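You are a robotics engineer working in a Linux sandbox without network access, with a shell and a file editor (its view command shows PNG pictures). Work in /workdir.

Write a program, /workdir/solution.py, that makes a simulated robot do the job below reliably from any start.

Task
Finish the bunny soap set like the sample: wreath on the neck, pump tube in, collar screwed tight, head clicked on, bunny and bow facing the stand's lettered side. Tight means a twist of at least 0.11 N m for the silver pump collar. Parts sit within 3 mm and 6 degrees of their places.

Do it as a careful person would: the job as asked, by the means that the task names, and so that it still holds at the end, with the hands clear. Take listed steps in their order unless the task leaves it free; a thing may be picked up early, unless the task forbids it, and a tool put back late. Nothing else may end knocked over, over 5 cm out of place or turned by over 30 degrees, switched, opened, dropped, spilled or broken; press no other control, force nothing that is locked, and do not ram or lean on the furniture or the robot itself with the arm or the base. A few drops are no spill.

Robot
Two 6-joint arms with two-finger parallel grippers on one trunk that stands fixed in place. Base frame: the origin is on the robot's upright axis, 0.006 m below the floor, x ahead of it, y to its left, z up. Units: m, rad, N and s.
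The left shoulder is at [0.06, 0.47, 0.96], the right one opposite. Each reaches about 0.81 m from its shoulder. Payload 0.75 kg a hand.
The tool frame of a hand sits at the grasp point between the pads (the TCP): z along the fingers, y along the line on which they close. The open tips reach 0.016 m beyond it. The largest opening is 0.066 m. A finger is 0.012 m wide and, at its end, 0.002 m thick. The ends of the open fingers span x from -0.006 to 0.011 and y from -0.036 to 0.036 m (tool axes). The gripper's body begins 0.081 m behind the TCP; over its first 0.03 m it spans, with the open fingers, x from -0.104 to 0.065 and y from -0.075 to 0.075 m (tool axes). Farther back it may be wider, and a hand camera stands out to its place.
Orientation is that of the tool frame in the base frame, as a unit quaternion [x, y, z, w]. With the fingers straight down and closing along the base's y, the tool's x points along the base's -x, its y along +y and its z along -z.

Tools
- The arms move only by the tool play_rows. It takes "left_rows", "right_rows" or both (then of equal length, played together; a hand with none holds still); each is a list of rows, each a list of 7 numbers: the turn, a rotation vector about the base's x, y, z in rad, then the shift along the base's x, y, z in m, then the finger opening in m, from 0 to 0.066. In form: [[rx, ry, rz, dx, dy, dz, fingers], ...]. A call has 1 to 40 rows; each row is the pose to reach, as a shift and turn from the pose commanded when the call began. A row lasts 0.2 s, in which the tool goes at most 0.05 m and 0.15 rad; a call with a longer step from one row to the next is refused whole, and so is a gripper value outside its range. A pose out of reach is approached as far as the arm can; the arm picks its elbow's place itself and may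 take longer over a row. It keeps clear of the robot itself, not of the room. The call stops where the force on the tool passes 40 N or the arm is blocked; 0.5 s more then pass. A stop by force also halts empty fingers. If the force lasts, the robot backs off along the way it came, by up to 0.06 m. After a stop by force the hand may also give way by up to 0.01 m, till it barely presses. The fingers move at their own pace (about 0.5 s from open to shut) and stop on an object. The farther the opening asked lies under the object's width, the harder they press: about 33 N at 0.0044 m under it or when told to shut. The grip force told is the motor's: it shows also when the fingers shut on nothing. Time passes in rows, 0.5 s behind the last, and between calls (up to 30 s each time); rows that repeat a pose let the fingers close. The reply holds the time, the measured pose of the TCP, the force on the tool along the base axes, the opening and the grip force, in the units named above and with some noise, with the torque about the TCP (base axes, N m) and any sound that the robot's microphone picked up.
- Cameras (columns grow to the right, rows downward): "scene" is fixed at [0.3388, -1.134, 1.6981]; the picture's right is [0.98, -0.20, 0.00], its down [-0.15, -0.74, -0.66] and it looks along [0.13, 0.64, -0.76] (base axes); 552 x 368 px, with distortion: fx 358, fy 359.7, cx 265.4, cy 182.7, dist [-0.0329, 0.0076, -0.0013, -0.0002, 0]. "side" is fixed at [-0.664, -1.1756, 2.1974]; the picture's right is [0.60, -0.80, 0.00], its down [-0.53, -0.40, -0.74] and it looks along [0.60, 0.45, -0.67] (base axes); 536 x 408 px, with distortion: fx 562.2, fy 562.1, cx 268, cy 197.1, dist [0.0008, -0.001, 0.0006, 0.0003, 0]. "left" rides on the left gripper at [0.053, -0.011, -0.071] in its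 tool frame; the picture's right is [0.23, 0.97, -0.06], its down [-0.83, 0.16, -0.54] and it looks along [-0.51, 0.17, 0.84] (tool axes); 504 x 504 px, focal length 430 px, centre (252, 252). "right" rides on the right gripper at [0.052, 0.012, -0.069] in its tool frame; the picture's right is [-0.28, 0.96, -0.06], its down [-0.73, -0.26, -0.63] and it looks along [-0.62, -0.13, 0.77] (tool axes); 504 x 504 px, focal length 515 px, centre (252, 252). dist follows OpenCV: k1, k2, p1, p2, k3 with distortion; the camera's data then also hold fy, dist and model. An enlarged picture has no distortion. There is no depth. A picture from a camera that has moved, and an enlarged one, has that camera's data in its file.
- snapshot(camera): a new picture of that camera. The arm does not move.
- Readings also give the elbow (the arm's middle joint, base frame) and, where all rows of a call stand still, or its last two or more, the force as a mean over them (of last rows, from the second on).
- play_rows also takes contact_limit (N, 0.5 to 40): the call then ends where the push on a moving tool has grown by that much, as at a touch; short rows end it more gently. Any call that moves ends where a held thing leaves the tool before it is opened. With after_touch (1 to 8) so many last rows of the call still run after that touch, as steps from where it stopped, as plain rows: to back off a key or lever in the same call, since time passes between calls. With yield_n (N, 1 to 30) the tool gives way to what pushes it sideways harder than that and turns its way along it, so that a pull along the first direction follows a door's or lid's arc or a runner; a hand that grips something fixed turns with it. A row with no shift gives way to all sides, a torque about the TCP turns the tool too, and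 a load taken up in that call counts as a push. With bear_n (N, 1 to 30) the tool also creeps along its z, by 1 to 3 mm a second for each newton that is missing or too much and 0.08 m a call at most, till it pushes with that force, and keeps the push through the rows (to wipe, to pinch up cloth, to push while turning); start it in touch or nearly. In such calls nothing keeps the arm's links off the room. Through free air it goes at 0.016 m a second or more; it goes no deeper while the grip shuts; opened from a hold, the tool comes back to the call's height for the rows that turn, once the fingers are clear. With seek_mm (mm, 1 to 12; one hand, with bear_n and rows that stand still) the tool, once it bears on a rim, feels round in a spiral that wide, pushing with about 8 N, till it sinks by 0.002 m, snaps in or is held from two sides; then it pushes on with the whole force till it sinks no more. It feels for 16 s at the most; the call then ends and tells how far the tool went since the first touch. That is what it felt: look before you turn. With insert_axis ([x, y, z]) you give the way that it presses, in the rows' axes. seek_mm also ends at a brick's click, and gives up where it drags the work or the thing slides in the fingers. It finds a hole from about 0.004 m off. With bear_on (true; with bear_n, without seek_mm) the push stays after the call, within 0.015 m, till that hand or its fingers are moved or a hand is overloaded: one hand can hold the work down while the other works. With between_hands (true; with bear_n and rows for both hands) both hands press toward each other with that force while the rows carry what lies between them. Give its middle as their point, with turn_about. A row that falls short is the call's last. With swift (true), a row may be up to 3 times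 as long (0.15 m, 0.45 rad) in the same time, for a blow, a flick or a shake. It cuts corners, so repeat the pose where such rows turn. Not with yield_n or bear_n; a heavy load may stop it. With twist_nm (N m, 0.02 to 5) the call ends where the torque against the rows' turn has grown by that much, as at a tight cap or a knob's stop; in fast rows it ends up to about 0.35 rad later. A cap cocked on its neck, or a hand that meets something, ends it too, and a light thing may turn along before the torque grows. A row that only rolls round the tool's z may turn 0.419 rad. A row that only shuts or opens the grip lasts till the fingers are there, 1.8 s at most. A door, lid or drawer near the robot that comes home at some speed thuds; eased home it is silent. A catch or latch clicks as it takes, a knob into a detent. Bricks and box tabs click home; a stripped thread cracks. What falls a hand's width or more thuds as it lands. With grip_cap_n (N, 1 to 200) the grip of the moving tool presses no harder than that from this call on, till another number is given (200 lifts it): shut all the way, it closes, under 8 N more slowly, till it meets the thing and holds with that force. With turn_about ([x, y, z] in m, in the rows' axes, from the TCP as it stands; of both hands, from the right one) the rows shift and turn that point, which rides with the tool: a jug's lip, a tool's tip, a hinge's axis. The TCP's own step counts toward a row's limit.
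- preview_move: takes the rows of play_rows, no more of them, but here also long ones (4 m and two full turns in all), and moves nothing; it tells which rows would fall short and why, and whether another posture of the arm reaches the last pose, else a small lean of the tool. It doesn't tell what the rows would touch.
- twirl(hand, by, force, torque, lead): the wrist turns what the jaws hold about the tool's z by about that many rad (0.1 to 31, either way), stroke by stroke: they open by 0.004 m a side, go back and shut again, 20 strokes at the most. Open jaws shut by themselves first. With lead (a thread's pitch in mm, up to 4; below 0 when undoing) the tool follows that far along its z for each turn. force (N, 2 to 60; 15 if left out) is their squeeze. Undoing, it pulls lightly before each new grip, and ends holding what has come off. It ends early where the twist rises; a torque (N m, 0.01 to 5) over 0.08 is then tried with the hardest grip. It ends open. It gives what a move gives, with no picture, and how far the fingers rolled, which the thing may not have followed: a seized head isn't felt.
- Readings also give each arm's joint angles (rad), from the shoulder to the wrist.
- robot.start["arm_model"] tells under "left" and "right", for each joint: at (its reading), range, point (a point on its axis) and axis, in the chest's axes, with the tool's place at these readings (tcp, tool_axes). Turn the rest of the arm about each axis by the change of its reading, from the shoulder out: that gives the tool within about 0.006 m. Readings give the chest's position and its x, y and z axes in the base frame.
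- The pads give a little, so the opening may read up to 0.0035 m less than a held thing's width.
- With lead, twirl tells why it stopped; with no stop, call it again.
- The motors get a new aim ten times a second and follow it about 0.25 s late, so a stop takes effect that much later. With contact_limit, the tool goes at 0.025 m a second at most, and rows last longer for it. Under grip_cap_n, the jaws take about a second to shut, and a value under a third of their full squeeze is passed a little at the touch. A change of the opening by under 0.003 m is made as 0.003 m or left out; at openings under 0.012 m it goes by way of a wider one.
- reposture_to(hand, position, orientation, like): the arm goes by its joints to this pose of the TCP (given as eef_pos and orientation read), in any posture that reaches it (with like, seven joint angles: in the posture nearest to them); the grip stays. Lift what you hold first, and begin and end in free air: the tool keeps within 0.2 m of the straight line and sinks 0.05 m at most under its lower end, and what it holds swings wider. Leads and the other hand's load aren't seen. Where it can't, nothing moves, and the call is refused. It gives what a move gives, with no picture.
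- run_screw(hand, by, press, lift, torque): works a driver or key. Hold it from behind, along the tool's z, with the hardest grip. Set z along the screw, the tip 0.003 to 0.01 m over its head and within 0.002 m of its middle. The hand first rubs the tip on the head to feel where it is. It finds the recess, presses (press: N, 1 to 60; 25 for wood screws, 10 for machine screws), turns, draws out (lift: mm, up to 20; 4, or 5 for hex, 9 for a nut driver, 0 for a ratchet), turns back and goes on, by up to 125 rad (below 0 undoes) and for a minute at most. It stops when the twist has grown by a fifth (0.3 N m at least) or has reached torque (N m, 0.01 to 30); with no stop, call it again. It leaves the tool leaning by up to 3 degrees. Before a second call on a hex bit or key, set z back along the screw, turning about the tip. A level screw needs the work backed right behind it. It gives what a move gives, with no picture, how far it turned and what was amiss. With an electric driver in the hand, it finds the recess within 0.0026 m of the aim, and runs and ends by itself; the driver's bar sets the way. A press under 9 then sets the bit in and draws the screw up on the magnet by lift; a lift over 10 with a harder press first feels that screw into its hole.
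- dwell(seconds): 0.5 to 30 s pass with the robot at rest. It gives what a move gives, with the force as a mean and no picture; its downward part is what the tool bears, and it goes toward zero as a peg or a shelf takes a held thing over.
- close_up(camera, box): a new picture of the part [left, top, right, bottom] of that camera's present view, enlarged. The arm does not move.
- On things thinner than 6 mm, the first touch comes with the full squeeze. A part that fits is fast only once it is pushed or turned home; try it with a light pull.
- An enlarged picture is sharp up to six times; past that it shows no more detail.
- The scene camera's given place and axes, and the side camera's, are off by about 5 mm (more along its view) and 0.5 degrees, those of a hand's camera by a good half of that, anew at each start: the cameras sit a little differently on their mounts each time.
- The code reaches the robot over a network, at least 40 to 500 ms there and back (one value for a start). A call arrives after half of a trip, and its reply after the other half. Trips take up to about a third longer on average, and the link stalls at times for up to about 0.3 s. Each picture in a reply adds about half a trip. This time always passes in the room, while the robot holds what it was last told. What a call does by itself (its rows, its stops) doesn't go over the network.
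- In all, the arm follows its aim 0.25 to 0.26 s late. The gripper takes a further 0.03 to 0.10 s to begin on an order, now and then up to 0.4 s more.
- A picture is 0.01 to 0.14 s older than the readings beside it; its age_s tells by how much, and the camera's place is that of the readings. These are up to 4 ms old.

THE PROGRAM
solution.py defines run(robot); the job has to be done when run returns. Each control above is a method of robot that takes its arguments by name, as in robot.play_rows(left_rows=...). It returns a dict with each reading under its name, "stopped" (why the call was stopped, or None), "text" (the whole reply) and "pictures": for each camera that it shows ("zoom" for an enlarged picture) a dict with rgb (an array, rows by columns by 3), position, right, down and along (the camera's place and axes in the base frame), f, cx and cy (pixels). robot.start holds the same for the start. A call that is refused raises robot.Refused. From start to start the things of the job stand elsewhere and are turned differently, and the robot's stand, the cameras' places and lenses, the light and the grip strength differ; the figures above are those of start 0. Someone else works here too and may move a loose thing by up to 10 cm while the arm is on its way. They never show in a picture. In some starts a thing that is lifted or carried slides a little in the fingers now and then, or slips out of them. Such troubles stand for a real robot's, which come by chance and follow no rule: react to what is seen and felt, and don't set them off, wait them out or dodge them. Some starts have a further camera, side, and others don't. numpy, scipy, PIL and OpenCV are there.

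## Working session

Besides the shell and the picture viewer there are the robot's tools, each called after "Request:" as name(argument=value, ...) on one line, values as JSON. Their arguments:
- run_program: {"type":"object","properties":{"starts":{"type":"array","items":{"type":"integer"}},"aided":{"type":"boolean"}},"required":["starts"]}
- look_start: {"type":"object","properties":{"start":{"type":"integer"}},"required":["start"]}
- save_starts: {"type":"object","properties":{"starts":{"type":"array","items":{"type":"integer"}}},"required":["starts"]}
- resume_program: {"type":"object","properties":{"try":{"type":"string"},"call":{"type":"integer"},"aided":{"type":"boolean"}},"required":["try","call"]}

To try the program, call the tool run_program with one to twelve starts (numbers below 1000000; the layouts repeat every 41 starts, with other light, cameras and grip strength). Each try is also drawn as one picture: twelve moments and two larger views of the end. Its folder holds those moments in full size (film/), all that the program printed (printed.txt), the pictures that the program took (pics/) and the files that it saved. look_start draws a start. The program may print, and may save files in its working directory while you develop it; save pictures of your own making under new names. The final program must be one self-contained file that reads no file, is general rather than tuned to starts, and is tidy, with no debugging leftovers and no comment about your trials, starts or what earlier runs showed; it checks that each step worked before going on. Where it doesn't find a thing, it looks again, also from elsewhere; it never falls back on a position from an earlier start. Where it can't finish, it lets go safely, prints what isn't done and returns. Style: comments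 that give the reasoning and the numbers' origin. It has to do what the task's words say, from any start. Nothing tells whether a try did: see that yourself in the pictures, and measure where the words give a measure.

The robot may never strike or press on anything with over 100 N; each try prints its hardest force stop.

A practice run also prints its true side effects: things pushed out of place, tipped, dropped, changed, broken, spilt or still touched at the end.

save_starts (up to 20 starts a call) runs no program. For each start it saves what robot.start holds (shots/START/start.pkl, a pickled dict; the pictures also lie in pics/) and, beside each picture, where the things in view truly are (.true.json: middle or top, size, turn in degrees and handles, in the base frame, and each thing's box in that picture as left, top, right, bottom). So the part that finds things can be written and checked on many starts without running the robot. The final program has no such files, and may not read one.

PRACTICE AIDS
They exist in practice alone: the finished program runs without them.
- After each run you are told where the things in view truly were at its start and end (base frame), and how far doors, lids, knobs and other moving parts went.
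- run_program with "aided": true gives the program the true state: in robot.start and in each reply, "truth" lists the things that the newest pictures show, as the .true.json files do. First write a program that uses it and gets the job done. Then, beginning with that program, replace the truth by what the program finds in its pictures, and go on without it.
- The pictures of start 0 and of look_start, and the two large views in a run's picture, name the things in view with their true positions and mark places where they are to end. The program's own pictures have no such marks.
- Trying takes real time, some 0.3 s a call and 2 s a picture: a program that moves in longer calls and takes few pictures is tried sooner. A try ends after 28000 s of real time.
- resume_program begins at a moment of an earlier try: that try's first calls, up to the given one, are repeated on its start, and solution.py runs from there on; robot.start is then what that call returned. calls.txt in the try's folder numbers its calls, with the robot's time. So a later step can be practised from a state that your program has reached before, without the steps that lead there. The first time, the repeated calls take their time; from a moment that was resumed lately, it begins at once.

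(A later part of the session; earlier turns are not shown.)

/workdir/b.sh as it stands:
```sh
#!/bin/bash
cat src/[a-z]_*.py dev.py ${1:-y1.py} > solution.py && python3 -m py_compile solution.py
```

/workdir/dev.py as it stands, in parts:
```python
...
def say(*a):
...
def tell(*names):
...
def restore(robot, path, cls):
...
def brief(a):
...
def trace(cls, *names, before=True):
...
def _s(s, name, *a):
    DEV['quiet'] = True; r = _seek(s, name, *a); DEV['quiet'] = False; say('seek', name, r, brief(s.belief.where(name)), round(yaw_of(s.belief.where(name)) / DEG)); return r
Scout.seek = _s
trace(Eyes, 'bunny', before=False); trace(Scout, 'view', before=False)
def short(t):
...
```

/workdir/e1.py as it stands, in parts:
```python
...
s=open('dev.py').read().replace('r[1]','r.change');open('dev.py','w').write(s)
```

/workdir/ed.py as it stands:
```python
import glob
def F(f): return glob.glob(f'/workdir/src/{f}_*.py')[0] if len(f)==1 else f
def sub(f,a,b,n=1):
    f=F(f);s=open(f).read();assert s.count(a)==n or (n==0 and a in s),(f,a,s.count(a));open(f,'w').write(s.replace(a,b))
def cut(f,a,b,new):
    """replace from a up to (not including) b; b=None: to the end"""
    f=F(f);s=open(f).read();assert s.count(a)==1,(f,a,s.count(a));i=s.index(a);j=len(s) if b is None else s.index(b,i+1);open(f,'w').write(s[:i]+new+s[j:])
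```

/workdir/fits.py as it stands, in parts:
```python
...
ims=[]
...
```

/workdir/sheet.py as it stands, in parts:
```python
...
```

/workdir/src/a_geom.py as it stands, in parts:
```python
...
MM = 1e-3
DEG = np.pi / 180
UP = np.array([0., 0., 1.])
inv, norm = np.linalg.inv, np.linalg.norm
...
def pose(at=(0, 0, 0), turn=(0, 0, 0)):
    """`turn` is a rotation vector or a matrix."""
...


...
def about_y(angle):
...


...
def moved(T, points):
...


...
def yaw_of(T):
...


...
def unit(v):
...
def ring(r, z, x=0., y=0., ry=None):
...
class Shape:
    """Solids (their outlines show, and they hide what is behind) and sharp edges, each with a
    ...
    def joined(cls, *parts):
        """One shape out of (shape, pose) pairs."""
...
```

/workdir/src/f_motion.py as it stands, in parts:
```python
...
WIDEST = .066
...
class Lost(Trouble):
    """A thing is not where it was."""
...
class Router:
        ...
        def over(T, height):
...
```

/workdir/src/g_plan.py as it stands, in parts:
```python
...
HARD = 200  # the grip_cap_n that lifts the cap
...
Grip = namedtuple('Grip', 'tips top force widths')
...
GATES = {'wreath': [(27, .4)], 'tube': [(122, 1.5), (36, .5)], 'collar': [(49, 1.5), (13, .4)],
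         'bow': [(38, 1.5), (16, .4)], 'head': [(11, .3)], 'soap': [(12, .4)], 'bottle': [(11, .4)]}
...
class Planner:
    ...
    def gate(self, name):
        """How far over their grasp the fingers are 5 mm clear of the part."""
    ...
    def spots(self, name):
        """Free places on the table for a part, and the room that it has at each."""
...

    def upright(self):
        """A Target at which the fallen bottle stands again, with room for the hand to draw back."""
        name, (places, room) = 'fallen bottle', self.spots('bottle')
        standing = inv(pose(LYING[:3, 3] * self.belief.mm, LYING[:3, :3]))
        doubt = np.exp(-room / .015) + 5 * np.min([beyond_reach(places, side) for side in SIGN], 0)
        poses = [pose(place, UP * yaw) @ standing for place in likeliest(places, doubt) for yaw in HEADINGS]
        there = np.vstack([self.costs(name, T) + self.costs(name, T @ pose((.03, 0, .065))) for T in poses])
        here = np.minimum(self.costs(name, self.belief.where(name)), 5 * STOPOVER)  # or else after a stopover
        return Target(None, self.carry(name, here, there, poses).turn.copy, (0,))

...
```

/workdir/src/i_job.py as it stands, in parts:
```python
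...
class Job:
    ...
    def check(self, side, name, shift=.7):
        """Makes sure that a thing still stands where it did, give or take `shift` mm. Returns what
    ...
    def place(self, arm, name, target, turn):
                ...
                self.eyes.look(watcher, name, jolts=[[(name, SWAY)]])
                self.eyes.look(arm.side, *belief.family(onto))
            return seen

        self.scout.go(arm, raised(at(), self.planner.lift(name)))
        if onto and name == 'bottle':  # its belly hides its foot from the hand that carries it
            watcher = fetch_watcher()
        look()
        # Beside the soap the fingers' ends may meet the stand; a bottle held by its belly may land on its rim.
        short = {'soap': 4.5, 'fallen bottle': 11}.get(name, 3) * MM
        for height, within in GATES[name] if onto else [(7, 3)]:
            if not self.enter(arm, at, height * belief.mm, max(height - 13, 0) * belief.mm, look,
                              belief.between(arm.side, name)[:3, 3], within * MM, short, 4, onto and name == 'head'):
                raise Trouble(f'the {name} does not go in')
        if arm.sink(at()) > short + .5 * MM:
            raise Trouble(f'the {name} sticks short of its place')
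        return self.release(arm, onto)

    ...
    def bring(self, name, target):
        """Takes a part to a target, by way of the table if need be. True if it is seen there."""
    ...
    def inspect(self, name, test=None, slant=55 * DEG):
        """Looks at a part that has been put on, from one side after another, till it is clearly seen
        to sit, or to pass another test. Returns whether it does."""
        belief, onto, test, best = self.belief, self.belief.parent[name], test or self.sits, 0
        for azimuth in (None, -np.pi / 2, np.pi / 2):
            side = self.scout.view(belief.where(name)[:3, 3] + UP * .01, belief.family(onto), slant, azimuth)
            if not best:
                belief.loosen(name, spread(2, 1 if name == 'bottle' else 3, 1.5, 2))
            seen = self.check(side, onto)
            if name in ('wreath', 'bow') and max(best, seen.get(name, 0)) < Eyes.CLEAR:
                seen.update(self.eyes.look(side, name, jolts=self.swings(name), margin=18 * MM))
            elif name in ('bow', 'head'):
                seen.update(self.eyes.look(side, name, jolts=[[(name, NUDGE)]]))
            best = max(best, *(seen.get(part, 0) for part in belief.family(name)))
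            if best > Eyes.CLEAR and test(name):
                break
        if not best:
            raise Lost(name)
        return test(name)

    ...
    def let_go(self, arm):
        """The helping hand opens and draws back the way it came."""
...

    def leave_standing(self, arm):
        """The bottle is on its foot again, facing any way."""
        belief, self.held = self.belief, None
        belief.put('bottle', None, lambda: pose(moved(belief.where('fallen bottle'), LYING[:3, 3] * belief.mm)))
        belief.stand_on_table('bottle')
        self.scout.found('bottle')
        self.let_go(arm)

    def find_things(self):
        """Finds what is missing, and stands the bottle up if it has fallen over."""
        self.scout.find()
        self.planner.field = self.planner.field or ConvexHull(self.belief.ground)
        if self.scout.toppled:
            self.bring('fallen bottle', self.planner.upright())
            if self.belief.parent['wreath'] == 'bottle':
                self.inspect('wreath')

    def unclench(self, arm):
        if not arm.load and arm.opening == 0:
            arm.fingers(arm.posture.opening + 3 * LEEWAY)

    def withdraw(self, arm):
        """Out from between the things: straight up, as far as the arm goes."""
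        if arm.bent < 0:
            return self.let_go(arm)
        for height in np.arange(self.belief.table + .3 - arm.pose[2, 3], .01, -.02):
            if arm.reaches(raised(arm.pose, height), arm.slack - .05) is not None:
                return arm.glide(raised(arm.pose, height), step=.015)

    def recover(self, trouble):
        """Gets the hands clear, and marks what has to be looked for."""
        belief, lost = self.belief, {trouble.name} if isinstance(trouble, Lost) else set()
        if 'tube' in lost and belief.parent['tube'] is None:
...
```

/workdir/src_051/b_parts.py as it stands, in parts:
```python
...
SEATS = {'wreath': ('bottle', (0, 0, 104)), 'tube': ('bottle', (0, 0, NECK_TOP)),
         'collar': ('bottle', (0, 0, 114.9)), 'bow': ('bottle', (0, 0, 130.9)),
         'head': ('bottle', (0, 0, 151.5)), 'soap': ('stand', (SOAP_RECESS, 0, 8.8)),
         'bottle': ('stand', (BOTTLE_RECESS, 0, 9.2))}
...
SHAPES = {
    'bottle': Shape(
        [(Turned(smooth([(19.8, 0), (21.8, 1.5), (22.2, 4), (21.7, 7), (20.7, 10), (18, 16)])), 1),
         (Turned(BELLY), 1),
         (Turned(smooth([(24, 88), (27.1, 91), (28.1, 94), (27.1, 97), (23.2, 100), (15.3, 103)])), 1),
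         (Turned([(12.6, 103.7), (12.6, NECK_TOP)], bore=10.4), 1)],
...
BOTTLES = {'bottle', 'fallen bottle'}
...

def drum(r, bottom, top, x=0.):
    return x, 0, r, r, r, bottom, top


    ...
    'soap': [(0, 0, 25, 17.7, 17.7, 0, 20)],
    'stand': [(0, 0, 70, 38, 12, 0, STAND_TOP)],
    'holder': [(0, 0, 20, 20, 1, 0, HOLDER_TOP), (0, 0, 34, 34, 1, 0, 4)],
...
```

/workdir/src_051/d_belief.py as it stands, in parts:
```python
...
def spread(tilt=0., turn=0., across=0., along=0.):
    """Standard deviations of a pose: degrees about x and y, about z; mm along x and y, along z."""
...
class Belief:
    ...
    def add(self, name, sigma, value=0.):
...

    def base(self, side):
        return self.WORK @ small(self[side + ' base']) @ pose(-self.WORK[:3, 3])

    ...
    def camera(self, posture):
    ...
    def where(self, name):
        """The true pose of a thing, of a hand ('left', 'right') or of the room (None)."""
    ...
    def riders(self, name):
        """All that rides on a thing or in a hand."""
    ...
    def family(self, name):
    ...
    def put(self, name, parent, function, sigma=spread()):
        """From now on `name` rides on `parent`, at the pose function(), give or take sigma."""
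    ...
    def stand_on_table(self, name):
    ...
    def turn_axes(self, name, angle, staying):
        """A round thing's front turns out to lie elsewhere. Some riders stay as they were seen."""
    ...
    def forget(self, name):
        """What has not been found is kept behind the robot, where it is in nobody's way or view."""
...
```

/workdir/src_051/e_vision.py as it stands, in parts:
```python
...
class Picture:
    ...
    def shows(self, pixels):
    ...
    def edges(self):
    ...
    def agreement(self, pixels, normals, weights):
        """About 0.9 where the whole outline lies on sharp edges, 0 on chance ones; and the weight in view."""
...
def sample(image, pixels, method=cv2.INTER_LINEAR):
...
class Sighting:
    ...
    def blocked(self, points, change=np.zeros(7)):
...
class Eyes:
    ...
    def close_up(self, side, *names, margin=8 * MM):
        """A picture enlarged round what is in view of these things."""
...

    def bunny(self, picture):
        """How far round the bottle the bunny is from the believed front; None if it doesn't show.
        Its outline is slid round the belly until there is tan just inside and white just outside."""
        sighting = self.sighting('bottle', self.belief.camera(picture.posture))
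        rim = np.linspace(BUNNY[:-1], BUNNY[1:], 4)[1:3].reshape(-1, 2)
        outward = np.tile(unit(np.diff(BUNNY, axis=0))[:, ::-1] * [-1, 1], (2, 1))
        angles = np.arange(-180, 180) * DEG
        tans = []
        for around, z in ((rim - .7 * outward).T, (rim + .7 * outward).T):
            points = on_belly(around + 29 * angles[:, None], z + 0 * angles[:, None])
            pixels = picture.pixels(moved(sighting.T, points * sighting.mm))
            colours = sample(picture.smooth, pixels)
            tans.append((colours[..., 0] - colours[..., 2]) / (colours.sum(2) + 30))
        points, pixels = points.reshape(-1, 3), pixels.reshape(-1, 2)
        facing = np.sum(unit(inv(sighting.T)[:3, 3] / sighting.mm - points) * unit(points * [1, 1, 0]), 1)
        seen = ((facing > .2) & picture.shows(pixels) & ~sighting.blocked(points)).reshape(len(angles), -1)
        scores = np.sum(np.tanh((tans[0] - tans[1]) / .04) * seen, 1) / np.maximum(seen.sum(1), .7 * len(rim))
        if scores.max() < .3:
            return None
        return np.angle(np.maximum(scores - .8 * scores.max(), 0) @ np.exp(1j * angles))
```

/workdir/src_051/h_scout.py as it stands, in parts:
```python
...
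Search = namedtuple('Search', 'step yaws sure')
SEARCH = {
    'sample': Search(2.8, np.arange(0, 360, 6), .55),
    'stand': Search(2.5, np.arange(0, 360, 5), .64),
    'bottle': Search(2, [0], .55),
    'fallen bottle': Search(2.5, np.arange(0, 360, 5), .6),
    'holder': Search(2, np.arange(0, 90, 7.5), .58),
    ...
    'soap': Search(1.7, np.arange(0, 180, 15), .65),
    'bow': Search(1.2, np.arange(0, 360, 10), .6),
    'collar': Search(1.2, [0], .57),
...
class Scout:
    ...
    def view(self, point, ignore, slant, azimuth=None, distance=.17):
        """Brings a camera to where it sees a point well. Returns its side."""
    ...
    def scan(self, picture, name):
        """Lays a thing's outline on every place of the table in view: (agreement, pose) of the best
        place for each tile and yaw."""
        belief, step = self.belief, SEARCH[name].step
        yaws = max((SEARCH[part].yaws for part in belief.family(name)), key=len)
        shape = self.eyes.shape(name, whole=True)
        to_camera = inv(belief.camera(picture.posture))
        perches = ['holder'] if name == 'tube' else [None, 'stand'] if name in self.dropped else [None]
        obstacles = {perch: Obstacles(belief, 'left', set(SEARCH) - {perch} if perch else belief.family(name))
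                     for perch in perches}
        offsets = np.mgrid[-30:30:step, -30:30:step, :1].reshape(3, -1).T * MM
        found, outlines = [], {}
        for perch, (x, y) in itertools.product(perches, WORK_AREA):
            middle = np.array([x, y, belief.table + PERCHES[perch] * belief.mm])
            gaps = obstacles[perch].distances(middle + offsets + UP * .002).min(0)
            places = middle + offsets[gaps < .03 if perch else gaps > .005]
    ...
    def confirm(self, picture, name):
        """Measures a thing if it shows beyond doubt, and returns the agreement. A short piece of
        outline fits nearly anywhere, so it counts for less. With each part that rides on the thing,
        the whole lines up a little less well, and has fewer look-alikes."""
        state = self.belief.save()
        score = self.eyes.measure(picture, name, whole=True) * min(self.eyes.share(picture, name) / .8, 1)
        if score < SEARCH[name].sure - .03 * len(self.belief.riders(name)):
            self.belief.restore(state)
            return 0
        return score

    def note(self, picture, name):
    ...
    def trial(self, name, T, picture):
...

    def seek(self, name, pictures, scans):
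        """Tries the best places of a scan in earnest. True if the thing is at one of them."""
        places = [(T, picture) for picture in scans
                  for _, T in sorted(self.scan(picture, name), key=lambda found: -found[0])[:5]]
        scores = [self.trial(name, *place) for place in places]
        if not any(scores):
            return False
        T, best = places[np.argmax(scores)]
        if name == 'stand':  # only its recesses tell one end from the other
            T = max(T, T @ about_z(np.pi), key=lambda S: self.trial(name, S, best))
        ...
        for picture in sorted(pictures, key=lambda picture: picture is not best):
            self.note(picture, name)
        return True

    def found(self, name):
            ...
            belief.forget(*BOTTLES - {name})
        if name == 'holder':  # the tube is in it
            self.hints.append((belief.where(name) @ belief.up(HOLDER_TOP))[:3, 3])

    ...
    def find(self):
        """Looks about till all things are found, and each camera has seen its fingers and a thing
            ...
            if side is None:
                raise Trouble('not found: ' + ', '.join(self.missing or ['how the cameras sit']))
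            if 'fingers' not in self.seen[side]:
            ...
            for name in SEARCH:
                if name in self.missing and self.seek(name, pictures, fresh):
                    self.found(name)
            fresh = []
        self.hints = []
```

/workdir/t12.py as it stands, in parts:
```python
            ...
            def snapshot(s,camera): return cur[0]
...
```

```bash
cd /workdir; awk '$1>=519 && $1<=545' runs/057_start218/dev.txt | grep -E "fit (stand|bottle)|view|error" | cut -c1-110 | sed 's/ fit / /' | paste -sd';' | cut -c1-2500; python3 fits.py runs/057_start218 "name in ('bottle','stand') and 529<=n<=537" 4 330
```

```text
522 stand 0.88 chi 1 0.1d 0.3mm;522 bottle 0.46 chi 3 2.0d 1.4mm;522 stand 0.88 chi 1 0.1d 0.3mm;522 bottle 0.48 chi 2 2.7d 3.0mm;522 < error (bottle) = (0.6529 0.2327);528 < view ([448.4 -29.9 850.7] (bottle wreath tube collar bow head) 1.222 -1.073) = left;529 bottle 0.47 chi 1 0.3d 0.5mm;529 bottle 0.47 chi 3 1.0d 2.5mm;532 < view ([448.5 -29.9 777. ] (stand bottle soap wreath tube collar bow head) 0.9599 None) = left;533 stand 0.76 chi 1 0.2d 0.6mm;533 bottle 0.50 chi 4 3.0d 2.6mm;533 stand 0.78 chi 2 0.8d 2.2mm;533 bottle 0.50 chi 1 1.1d 0.9mm;533 < error (bottle) = (3.088 2.903);536 < view ([448.8 -27.3 778. ] (stand bottle soap wreath tube collar bow head) 0.9599 -1.571) = left;537 stand 0.71 chi 1 0.1d 0.5mm;537 bottle 0.42 chi 1 0.3d 0.2mm;537 stand 0.71 chi 0 0.2d 0.5mm;537 bottle 0.42 chi 1 0.6d 0.3mm;537 < error (bottle) = (3.101 3.02);542 < view ([448.5 -27.3 777.9] (stand bottle soap wreath tube collar bow head) 0.9599 1.571) = right;543 stand 0.85 chi 0 0.1d 0.4mm;543 bottle 0.51 chi 6 0.8d 1.2mm;543 stand 0.86 chi 0 0.1d 0.5mm;543 bottle 0.51 chi 6 0.9d 1.2mm;543 < error (bottle) = (2.162 2.739);543 < error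 (bottle) = (2.162 2.739);543 < error (bottle) = (2.162 2.739)
10
```

View /workdir/v/a.jpg

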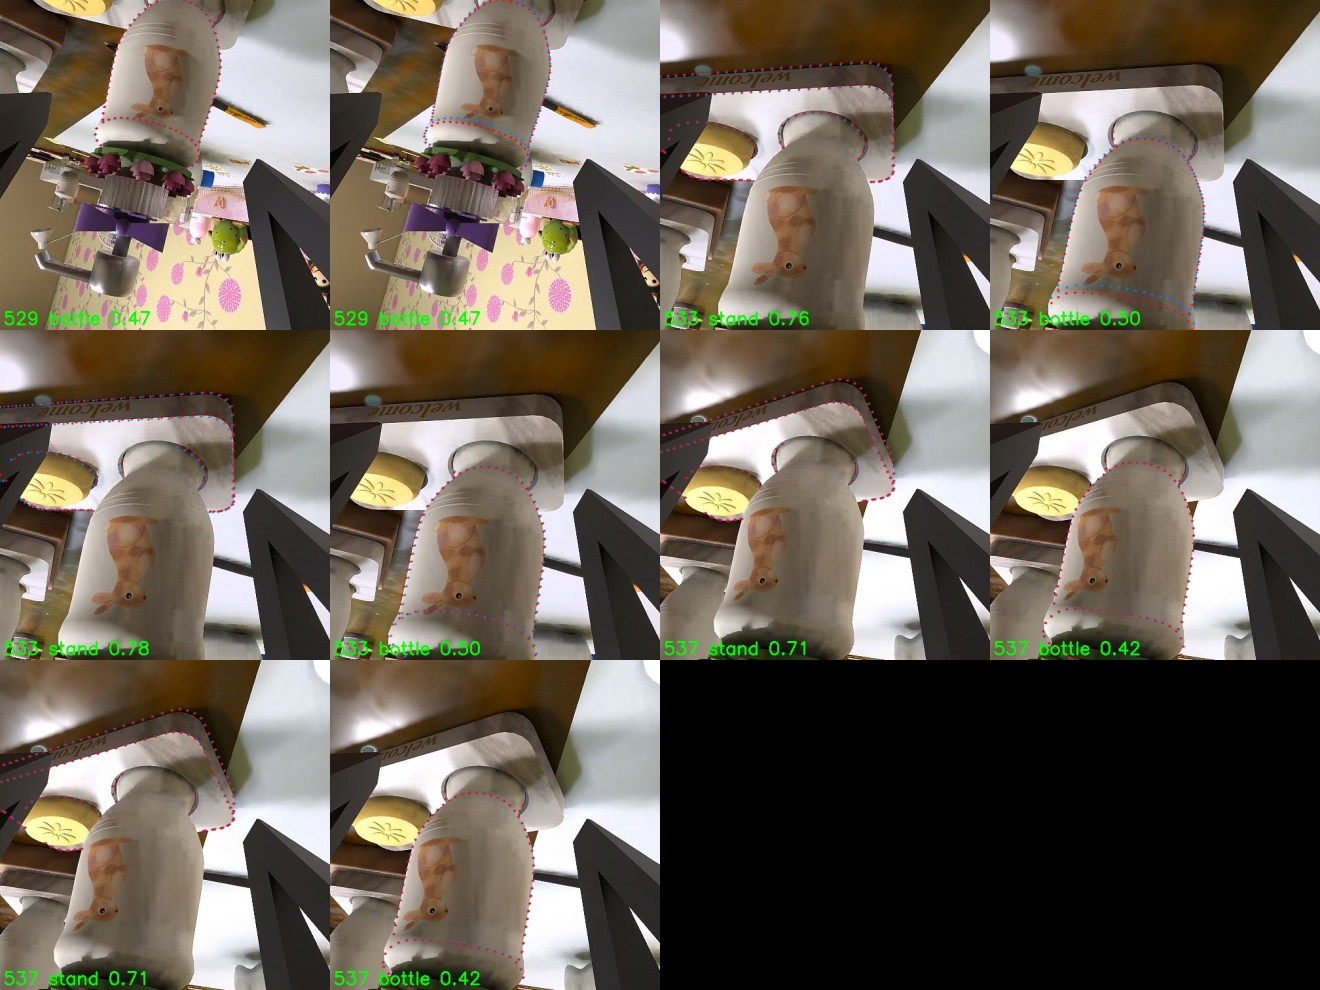

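```bash
cd /workdir; cat > /tmp/e.py <<'E'
from ed import *
sub('i','''        for azimuth in (None, -np.pi / 2, np.pi / 2):
            side = self.scout.view(belief.where(name)[:3, 3] + UP * .01, belief.family(onto), slant, azimuth)
''','''        height, distance = (.07, .27) if name == 'bottle' else (.01, .17)  # a lean shows only with the top in view
        for azimuth in (None, -np.pi / 2, np.pi / 2):
            side = self.scout.view(belief.where(name)[:3, 3] + UP * height, belief.family(onto), slant, azimuth,
                                   distance)
''')
E
PYTHONPATH=. python3 /tmp/e.py
ls runs/057_start223/ | paste -sd' '; ls runs/057_start223/pics | wc -l; cat y7.py y7.sh; python3 fits.py runs/057_start223 "name=='soap' and 398<=n<=409" 3 400
```

```text
calls.txt cp_bottle_within_.pkl cp_bow_on.pkl cp_collar_on.pkl cp_collar_screwed.pkl cp_head_clicked.pkl cp_head_on.pkl cp_pump_tube_in.pkl cp_soap_on_the_st.pkl cp_wreath_on_the_.pkl dev.txt film film.png fits.pkl log.pkl pics printed.txt solution.py
626
@harness
def run(robot):
    job = restore(robot, '/workdir/runs/048_start66/cp_bottle_on_the_.pkl', Job); B = job.belief; az = None
    if az is None:
        for a in job.arms.values(): a.aim, a.way = a.q, np.zeros(6)
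        job.arms["left"].opening = job.arms["left"].posture.opening * (job.arms["left"].posture.opening > .003)
    else:
        arm = job.arms['left']; arm.fingers(.012); p = (B.where('bottle') @ B.up(158 if B.parent['head'] else 118))[:3, 3] + UP * .016; d = rot(UP * az * DEG)[:, 0]
        T = lambda k: pose(p + d * k) @ leaning(arm.heading(p) + wrap(az * DEG + np.pi / 2 - arm.heading(p), np.pi) * 0 + wrap(az * DEG - arm.heading(p), np.pi), 0)
        job.scout.go(arm, T(-.06)); arm.glide(T(.05), step=.012); arm.glide(raised(arm.pose, .03)); robot.snapshot(camera='scene'); tell(*SEATS)
    job.scout.dropped.add('bottle'); job.recover(Lost('bottle'))
    steps = job.steps(); k = [t.replace(' ', '_').startswith('bottle_on') for t, _ in steps].index(True)
    job.steps = lambda: steps[k:k + 2]
    job.run(); robot.snapshot(camera='scene'); tell(*SEATS, 'stand')
#!/bin/bash
# y7.sh run checkpoint-prefix push-azimuth|None : practice only; knocks the bottle over, then goes on with the job
cat > y7.py <<F
@harness
def run(robot):
    job = restore(robot, '$(ls /workdir/runs/$1/cp_$2*)', Job); B = job.belief; az = $3
    if az is None:
        for a in job.arms.values(): a.aim, a.way = a.q, np.zeros(6)
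        job.arms["left"].opening = job.arms["left"].posture.opening * (job.arms["left"].posture.opening > .003)
    else:
        arm = job.arms['left']; arm.fingers(.012); p = (B.where('bottle') @ B.up(158 if B.parent['head'] else 118))[:3, 3] + UP * .016; d = rot(UP * az * DEG)[:, 0]
        T = lambda k: pose(p + d * k) @ leaning(arm.heading(p) + wrap(az * DEG + np.pi / 2 - arm.heading(p), np.pi) * 0 + wrap(az * DEG - arm.heading(p), np.pi), 0)
        job.scout.go(arm, T(-.06)); arm.glide(T(.05), step=.012); arm.glide(raised(arm.pose, .03)); robot.snapshot(camera='scene'); tell(*SEATS)
    job.scout.dropped.add('bottle'); job.recover(Lost('bottle'))
    steps = job.steps(); k = [t.replace(' ', '_').startswith('$2') for t, _ in steps].index(True)
    job.steps = lambda: steps[k:k + 2]
    job.run(); robot.snapshot(camera='scene'); tell(*SEATS, 'stand')
F
./b.sh y7.py
6
```

View /workdir/v/a.jpg

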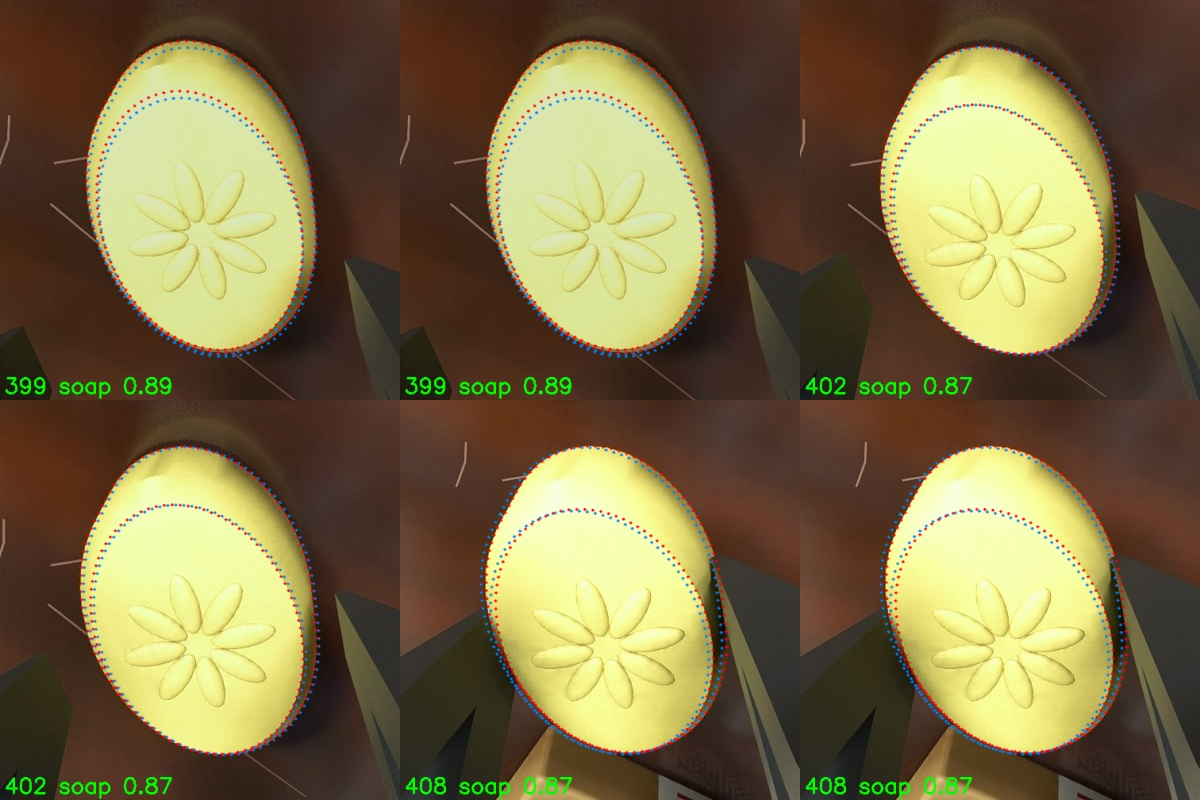

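```bash
cd /workdir; cp -r src src_057; grep -n "BOTTLES\|fallen\|LYING\|toppled" src/*.py dev.py mock3.py t36.py | cut -c1-170; python3 tr.py runs/036_start130 380 900 soap | cut -c1-700; cat runs/036_start130/printed.txt | cut -c1-120; grep -n "def ring" -A6 src/a_geom.py; cat t36.py
```

```text
src/b_parts.py:84:# A bottle that has fallen over counts as a thing of its own, with its origin under the belly's grip.
src/b_parts.py:86:BOTTLES = {'bottle', 'fallen bottle'}
src/b_parts.py:88:LYING = pose((0, 0, 28.8)) @ about_y(91 * DEG) @ pose(-UP * BELLY_GRIP)
src/b_parts.py:89:SHAPES['fallen bottle'] = Shape.joined((Shape(SHAPES['bottle'].solids[:3]), LYING))
src/b_parts.py:100:    'fallen bottle': [(-18, 0, 58, 29.5, 10, 0, 58), (67, 0, 27, 41, 20, 0, 70)],
src/f_motion.py:140:        return gap, cost + min((height / .04) ** 6, 30) * (self.load in BOTTLES)
src/g_plan.py:23:    'fallen bottle': Grip(18, 58, HARD, {0: 55}),
src/g_plan.py:83:        return .028 if name in BOTTLES else max(GATES[name][0][0] * self.belief.mm + .01, self.gate(name) + .02)
src/g_plan.py:252:        """A Target at which the fallen bottle stands again, with room for the hand to draw back."""
src/g_plan.py:253:        name, (places, room) = 'fallen bottle', self.spots('bottle')
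src/g_plan.py:254:        standing = inv(pose(LYING[:3, 3] * self.belief.mm, LYING[:3, :3]))
src/h_scout.py:15:    'fallen bottle': Search(2.5, np.arange(0, 360, 5), .6),
src/h_scout.py:38:        self.missing = set(SEARCH) - {'fallen bottle'}
src/h_scout.py:40:        self.toppled = False  # the bottle was last seen lying
src/h_scout.py:165:        self.missing -= BOTTLES if name in BOTTLES else {name}
src/h_scout.py:166:        if name in BOTTLES:
src/h_scout.py:167:            self.toppled = name != 'bottle'
src/h_scout.py:168:            belief.forget(*BOTTLES - {name})
src/h_scout.py:174:        self.missing |= BOTTLES if name in BOTTLES else {name}
src/i_job.py:174:        short = {'soap': 4.5, 'fallen bottle': 11}.get(name, 3) * MM
src/i_job.py:186:        if name == 'fallen bottle' and tilt_of(belief.where(name)) > 1:
src/i_job.py:487:        belief.put('bottle', None, lambda: pose(moved(belief.where('fallen bottle'), LYING[:3, 3] * belief.mm)))
src/i_job.py:493:        """Finds what is missing, and stands the bottle up if it has fallen over."""
src/i_job.py:496:        if self.scout.toppled:
src/i_job.py:497:            self.bring('fallen bottle', self.planner.upright())
dev.py:50:    if 'fallen bottle' not in job.belief.slots: job.belief.add('fallen bottle', spread()); job.belief.forget('fallen bottle')
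t36.py:21:            if O.distances(moved(T,bulk_points('fallen bottle')*B.mm)).min()>.002: break
t36.py:22:        B.put('fallen bottle',None,lambda:T);job.scout.found('fallen bottle');job.scout.find=lambda:None;t=time.time()
449 soap 405 -230 802 30 0; 452 soap 384 -61 807 -30 0; 453 soap 384 -60 804 -31 0; 455 soap 385 -63 782 -31 0; 456 soap 384 -62 775 -31 0; 458 soap 386 -62 768 -30 0; 477 soap 385 -61 797 -30 0; 479 soap 386 -59 832 -30 1; 480 soap 481 4 811 -148 48; 481 soap 515 27 825 -92 4; 482 soap 517 20 775 -74 90; 554 soap 517 20 775 -67 90; 594 soap 516 19 775 -65 89; 639 soap 509 16 775 -66 89; 
head on: the head is not to be seen where it should be
soap on the stand: stopped in row 2 (left hand): the held thing left the tool; the commanded pose is now the measured on
soap on the stand: the soap is not to be seen where it should be
soap on the stand: the fingers missed the soap
soap on the stand: the fingers missed the soap
soap on the stand: the fingers missed the soap
Not done: soap on the stand, bottle on the stand, all parts in their places
102:def ring(r, z, x=0., y=0., ry=None):
103-    t = np.linspace(0, 2 * np.pi, 73)
104-    return np.c_[x + r * np.cos(t), y + (ry or r) * np.sin(t), np.full(len(t), z)]
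105-
106-
107-def rounded(half_x, half_y, r, z):
108-    t = np.linspace(0, np.pi / 2, 10)
# mock: bow twists from any angle, and righting from random lying poses
import sys;B_=sys.argv[1:];sys.argv=sys.argv[:1]
exec(open('t35.py').read())
def say(*a):
    if a[0]=='twist': out.append('%d:%s%d/%d>%d c%.0f'%(a[1],a[2][0],*a[3:]))
    if a[1:2]==('choose',): out.append(a[4].split()[0])
rng=np.random.default_rng(1)
for cp in sorted(glob.glob('runs/044_start6[1-7]/cp_bottle_on*')):
    if 'bow' in B_:
      for ang in (7,rng.uniform(30,180),-rng.uniform(30,180)):
        out=[];job=load(cp);B=job.belief;job.put_on('bottle');out=[]
        for a in job.arms.values(): a.park()
        B.loosen('bow',spread(),about_z(ang*DEG));t=time.time();r=job.try_to('x',job.look_over);print(cp[14:16],*out,f'{time.time()-t:.0f}s',round(job.askew('bow')/DEG),sep='  ')
    else:
      for k in range(6):
        out=[];job=load(cp);B=job.belief;p=B.where('bottle')[:3,3];B.forget('bottle');O=Obstacles(B,'left')
        for a in job.arms.values(): a.park()
        while 1:
            T=pose(p,UP*rng.uniform(-3.14,3.14))@pose((rng.uniform(.09,.14),0,0))
            if cp[14:16]=='62' and k==0: T=pose((.512,.256,B.table),UP*35*DEG);break
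            if O.distances(moved(T,bulk_points('fallen bottle')*B.mm)).min()>.002: break
        B.put('fallen bottle',None,lambda:T);job.scout.found('fallen bottle');job.scout.find=lambda:None;t=time.time()
        with contextlib.redirect_stdout(io.StringIO()) as o: ok=job.attempt('x',lambda:None)
        print(cp[14:16],(T[:2,3]*1e3).round(),round(yaw_of(T)/DEG),'ok' if ok else 'FAIL',f'{time.time()-t:.0f}s',*out[:4],*set(o.getvalue().split('\n')),flush=True)
```

```bash
cd /workdir; cat jumps.py; awk '$1>=474 && $1<=483' runs/036_start130/dev.txt | cut -c1-150; grep "> grasp (.* soap" runs/036_start130/dev.txt runs/057_start223/dev.txt
```

```text
import pickle,sys,numpy as np
for run in sys.argv[1:]:
    try: d=pickle.load(open(run+'/log.pkl','rb'))
    except Exception: continue
    txt=open(run+'/printed.txt').read()
    L=[l for l in txt.splitlines() if ':' in l and 'force' not in l]
    print(run[5:],[l[:70] for l in L[:4]])
474 . l [376.6 -61.9 801.4] F -2 5 2 T 0.12 o 42.8 0  
474 step 0.2 0.5
475 . l [376.7 -62.6 793.3] F -3 7 3 T 0.07 o 42.8 0  
475 step 0.8 -1.1
475 < sink ([381.5 -54.7 789.3]) = 1.168e-05
476 . l [376.9 -63.4 793.7] F -2 2 2 T 0.15 o 35.3 4 {'grip_cap_n': 6} 
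477 . l [376.5 -60.6 821.8] F 1 -4 -4 T -0.12 o 35.3 5  
478 fit soap 0.85 chi 3 1.1d 2.0mm
478 fit soap 0.85 chi 0 1.3d 2.1mm
478 > place (left soap stand 0)
479 . l [378.  -58.3 857.8] F 0 0 -4 T -0.13 o 35.3 4  
480 . l [474.8  10.4 848.9] F -8 7 0 T 0.03 o 35.3 4  
481 . l [511.2  35.1 843.9] F -10 7 0 T 0.06 o 35.3 4  
482 ! l [506.3  31.3 826.1] F -4 2 -1 T 0.05 o 5.8 0  {'stopped': 'stopped in row 2 (left hand): the held thing left the tool; the commanded pose is n
482 > recover (stopped in row 2 (left hand): the held thing left the tool; the commanded pose is now the measured one)
483 . l [506.4  31.4 826. ] F -6 4 -1 T 0.06 o 15.8 0  
runs/036_start130/dev.txt:432 > grasp (right soap right/h0/p12/t330/c0.2)
runs/036_start130/dev.txt:461 > grasp (left soap left/h180/p-36/t0/c5.6)
runs/036_start130/dev.txt:509 > grasp (left soap left/h180/p36/t180/c6.3)
runs/036_start130/dev.txt:541 > grasp (left soap left/h0/p-36/t180/c6.3)
runs/036_start130/dev.txt:581 > grasp (left soap left/h0/p-24/t180/c7.9)
runs/036_start130/dev.txt:621 > grasp (left soap left/h180/p48/t180/c7.9)
runs/057_start223/dev.txt:395 > grasp (right soap right/h0/p0/t120/c0.4)
```

```bash
cd /workdir; cat > /tmp/e.py <<'E'
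from ed import *
cut('b',"# A bottle that has fallen over counts","\n\ndef drum",
'''# A bottle on its side and a soap on its edge count as things of their own, with their origin under
# the grip and their top toward x. The bottle lies on belly and shoulder.
BELLY_GRIP = 76
LYING = {'fallen bottle': pose((0, 0, 28.8)) @ about_y(91 * DEG) @ pose(-UP * BELLY_GRIP),
         'fallen soap': pose((0, 0, 17.8)) @ about_y(90 * DEG) @ pose(-UP * 10, UP * 90 * DEG)}
SHAPES['fallen bottle'] = Shape.joined((Shape(SHAPES['bottle'].solids[:3]), LYING['fallen bottle']))
SHAPES['fallen soap'] = Shape.joined((SHAPES['soap'], LYING['fallen soap']))
FLOWER = np.vstack([ring(r, 20) for r in (4, 6, 8, 10)])  # where the soap's top is embossed


def proper(name):
    """The part that a thing is, fallen or not."""
    return name.split()[-1]


def forms(name):
    return {other for other in SHAPES if proper(other) == proper(name)}
''')
sub('b',"""    'stand': [(0, 0, 70,""","""    'fallen soap': [(0, 0, 10, 25, 5, 0, 35.6)],
    'stand': [(0, 0, 70,""")
sub('f',"(self.load in BOTTLES)","(self.load in forms('bottle'))")
sub('g',"""    'fallen bottle': Grip(18, 58, HARD, {0: 55}),
""","""    'fallen bottle': Grip(18, 58, HARD, {0: 55}),
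    'fallen soap': Grip(11, 36, 6, {0: 50, 12: 50}),
""")
sub('g',"""        return .028 if name in BOTTLES else max(GATES[name][0][0] * self.belief.mm + .01, self.gate(name) + .02)
""","""        if name == 'bottle' or name in LYING:
            return .028
        return max(GATES[name][0][0] * self.belief.mm + .01, self.gate(name) + .02)
""")
cut('g',"    def upright(self):","        doubt = np.exp(-room / .015)",
'''    def upright(self, name):
        """A Target at which a fallen part stands again, with room for the hand to draw back."""
        places, room = self.spots(proper(name))
        standing = inv(self.belief.sized(LYING[name]))
''')
sub('d',"""    def base(self, side):""","""    def sized(self, T):
        \"\"\"A pose that is given in nominal millimetres.\"\"\"
        return pose(T[:3, 3] * self.mm, T[:3, :3])

    def base(self, side):""")
sub('h',"""    'bow': Search(""","""    'fallen soap': Search(1.7, np.arange(0, 180, 10), .62),
    'bow': Search(""")
sub('h',"set(SEARCH) - {'fallen bottle'}","set(SEARCH) - set(LYING)")
sub('h',"self.toppled = False  # the bottle was last seen lying","self.toppled = set()  # the fallen things")
sub('h','''and returns the agreement. A short piece of
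        outline fits''','''and returns by what margin. A short piece of
        outline fits''')
sub('h','''        if score < SEARCH[name].sure - .03 * len(self.belief.riders(name)):
            self.belief.restore(state)
            return 0
        return score
''','''        margin = max(score - SEARCH[name].sure + .03 * len(self.belief.riders(name)), 0)
        if not margin:
            self.belief.restore(state)
        return margin
''')
cut('h',"    def seek(self, name","        if name == 'stand':",
'''    def seek(self, name, pictures, scans):
        """Tries the best places of a scan in earnest. Returns the form in which the thing is found."""
        places = [(form, T, picture) for form in sorted(forms(name) & self.missing) for picture in scans
                  for _, T in sorted(self.scan(picture, form), key=lambda found: -found[0])[:5]]
        margins = [self.trial(*place) for place in places]
        if not any(margins):
            return None
        name, T, best = places[np.argmax(margins)]
''')
sub('h','''            self.note(picture, name)
        return True
''','''            self.note(picture, name)
        return name
''')
cut('h',"        self.missing -= BOTTLES","        if name == 'holder':",
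'''        self.missing -= forms(name)
        self.toppled = (self.toppled - forms(name)) | ({name} & set(LYING))
        for other in forms(name) - {name}:
            belief.forget(other)
''')
sub('h',"self.missing |= BOTTLES if name in BOTTLES else {name}","self.missing |= forms(name)")
sub('h',"if name in self.dropped else","if forms(name) & self.dropped else")
sub('h','''                if name in self.missing and self.seek(name, pictures, fresh):
                    self.found(name)
''','''                if name in self.missing - set(LYING) and (form := self.seek(name, pictures, fresh)):
                    self.found(form)
''')
sub('h',"', '.join(self.missing or [","', '.join(self.missing - set(LYING) or [")
sub('i','''        # Beside the soap the fingers' ends may meet the stand; a bottle held by its belly may land on its rim.
        short = {'soap': 4.5, 'fallen bottle': 11}.get(name, 3) * MM
''','''        # Beside the soap the fingers' ends may meet the stand; a part that is stood up may land on its rim.
        short = (4.5 if name == 'soap' else 11 if name in LYING else 3) * MM
''')
sub('i',"if name == 'fallen bottle' and tilt_of","if name in LYING and tilt_of")
cut('i',"    def leave_standing(self, arm):","    def unclench",
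'''    def leave_standing(self, arm):
        """A fallen part is on its foot again. The bottle may face any way."""
        belief, fallen, self.held = self.belief, arm.load, None
        belief.put(proper(fallen), None, lambda: belief.where(fallen) @ belief.sized(LYING[fallen]))
        belief.stand_on_table(proper(fallen))
        self.scout.found(proper(fallen))
        self.let_go(arm)

    def find_flower(self):
        """Looks at both faces of the soap on its edge: the embossed one is its top."""
        belief, name, reliefs = self.belief, 'fallen soap', []
        for _ in range(2):
            belief.turn_axes(name, np.pi, [])
            T = belief.where(name) @ belief.sized(LYING[name])
            side = self.scout.view(T[:3, 3], [name], 55 * DEG, yaw_of(belief.where(name)) + np.pi)
            self.check(side, name)
            reliefs.append(self.eyes.relief(self.eyes.close_up(side, name)))
        if reliefs[0] > reliefs[1]:
            belief.turn_axes(name, np.pi, [])

    def find_things(self):
        """Finds what is missing, and stands up what has fallen over."""
        self.scout.find()
        self.planner.field = self.planner.field or ConvexHull(self.belief.ground)
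        for name in sorted(self.scout.toppled):
            if name == 'fallen soap' and not self.held:
                self.find_flower()
            self.bring(name, self.planner.upright(name))
            if self.belief.parent['wreath'] == proper(name):
                self.inspect('wreath')

''')
sub('e',"    def bunny(self, picture):",'''    def relief(self, picture):
        """How much more than a plain face the fallen soap's believed top shows of edges."""
        sighting, points = self.sighting('fallen soap', self.belief.camera(picture.posture)), FLOWER_ON_EDGE
        pixels = picture.pixels(moved(sighting.T, points * sighting.mm))
        facing = unit(inv(sighting.T)[:3, 3] / sighting.mm - points)[:, 0]
        seen = (facing > .2) & picture.shows(pixels) & ~sighting.blocked(points)
        return np.mean((norm(sample(picture.edges, pixels[None])[0], axis=1) - .03) * seen)

    def bunny(self, picture):''')
sub('e',"sighting, points = self.sighting('fallen soap', self.belief.camera(picture.posture)), FLOWER_ON_EDGE\n","sighting = self.sighting('fallen soap', self.belief.camera(picture.posture))\n        points = moved(LYING['fallen soap'], FLOWER)\n")
sub('dev.py',"    if 'fallen bottle' not in job.belief.slots: job.belief.add('fallen bottle', spread()); job.belief.forget('fallen bottle')\n","    for f in LYING:\n        if f not in job.belief.slots: job.belief.add(f, spread()); job.belief.forget(f)\n    d['scout']['toppled'] = d['scout'].get('toppled') or set()\n")
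sub('dev.py',"say('seek', name, r, brief(s.belief.where(name)), round(yaw_of(s.belief.where(name)) / DEG))","say('seek', name, r, brief(s.belief.where(r or name)), round(yaw_of(s.belief.where(r or name)) / DEG))")
sub('dev.py',"trace(Eyes, 'bunny', before=False)","trace(Eyes, 'bunny', 'relief', before=False)")
E
PYTHONPATH=. python3 /tmp/e.py
cat > y9.sh <<'E'
#!/bin/bash
cat > y9.py <<F
@harness
def run(robot):
    job = restore(robot, '$(ls /workdir/runs/$1/cp_soap*)', Job); B = job.belief
    for a in job.arms.values(): a.aim, a.way, a.opening = a.q, np.zeros(6), WIDEST
    B.put('soap', None, lambda: pose((*job.arms['$2'].pose[:2, 3], B.table)))
    job.scout.dropped.add('soap'); job.recover(Lost('soap'))
    steps = job.steps(); job.steps = lambda: steps[8:]
    job.run(); robot.snapshot(camera='scene'); tell(*SEATS, 'stand')
F
./b.sh y9.py
E
chmod +x y9.sh; ./y9.sh 057_start223 right; sed -n '408,413p' runs/057_start223/calls.txt | cut -c1-150
```

```text
408 678.9 s close_up
409 681.1 s play_rows
410 686.5 s play_rows
411 688.1 s play_rows
412 692.2 s play_rows
413 696.7 s play_rows
```

Request:
resume_program(try="runs/057_start223", call=412, aided=true)

```text
start 223: the program ran to its end; ended at 1791 s after 526 calls; force stops 0; side effects: set bottle on the floor; set wreath on the floor; set pump on the floor; set collar on the floor; set bow on the floor; set head on the floor; picture: runs/058_start223/film.png
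truly, at the start (base frame, m): marble soap stand middle [0.49, -0.028, 0.768], turned 68.0 degrees; small bunny bottle middle [0.488, 0.149, 0.82], turned 108.0 degrees; paper rose wreath middle [0.371, 0.173, 0.765], turned 76.0 degrees; white pump tube middle [0.43, 0.327, 0.838], turned 84.0 degrees; purple satin bow middle [0.377, -0.092, 0.766], turned 71.0 degrees; oval guest soap middle [0.334, -0.263, 0.77], turned 34.0 degrees; silver pump collar middle [0.349, -0.168, 0.768], turned -147.0 degrees; silver pump head middle [0.365, -0.02, 0.769], turned -112.0 degrees; tall pump holder middle [0.43, 0.327, 0.817], turned -72.0 degrees; sample soap set middle [0.453, -0.201, 0.856], turned -102.0 degrees; sealed sequin box middle [0.582, 0.306, 0.776], turned -119.0 degrees; scalloped paper plate middle [0.671, 0.128, 0.809], turned -71.0 degrees; black plastic tray middle [0.582, 0.306, 0.766], turned -119.0 degrees; wrapped napkin pack middle [0.702, 0.137, 0.809], turned -70.0 degrees; glitter jar lid middle [0.522, 0.491, 0.883], turned -103.0 degrees
truly, at the end (base frame, m): marble soap stand middle [0.49, -0.028, 0.768], turned 68.0 degrees; small bunny bottle middle [0.492, -0.16, 0.027], turned -56.0 degrees; paper rose wreath middle [0.454, -0.185, 0.028], turned -56.0 degrees; white pump tube middle [0.472, -0.173, 0.027], turned 124.0 degrees; purple satin bow middle [0.424, -0.206, 0.019], turned -58.0 degrees; oval guest soap middle [0.502, 0.0, 0.778], turned 68.0 degrees; silver pump collar middle [0.444, -0.192, 0.027], turned 124.0 degrees; silver pump head middle [0.407, -0.204, 0.018], turned 127.0 degrees; tall pump holder middle [0.43, 0.327, 0.817], turned -72.0 degrees; glitter jar lid middle [0.522, 0.491, 0.883], turned -103.0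 degrees; sample soap set middle [0.453, -0.201, 0.856], turned -102.0 degrees; glitter jar middle [0.522, 0.491, 0.824], turned -103.0 degrees; paint bottle cap middle [0.669, 0.431, 0.994], turned -21.0 degrees; paint bottle middle [0.669, 0.431, 0.949], turned -21.0 degrees; sealed sequin box middle [0.582, 0.306, 0.776], turned -119.0 degrees; black plastic tray middle [0.582, 0.306, 0.766], turned -119.0 degrees
bottle on the stand: stopped in row 8 (right hand): the held thing left the tool; the commanded pose is now the measured one
bottle on the stand: stopped in row 2 (right hand): the held thing left the tool; the commanded pose is now the measured one
bottle on the stand: not found: bottle
bottle on the stand: not found: bottle
bottle on the stand: not found: bottle
Not done: bottle on the stand, all parts in their places
```

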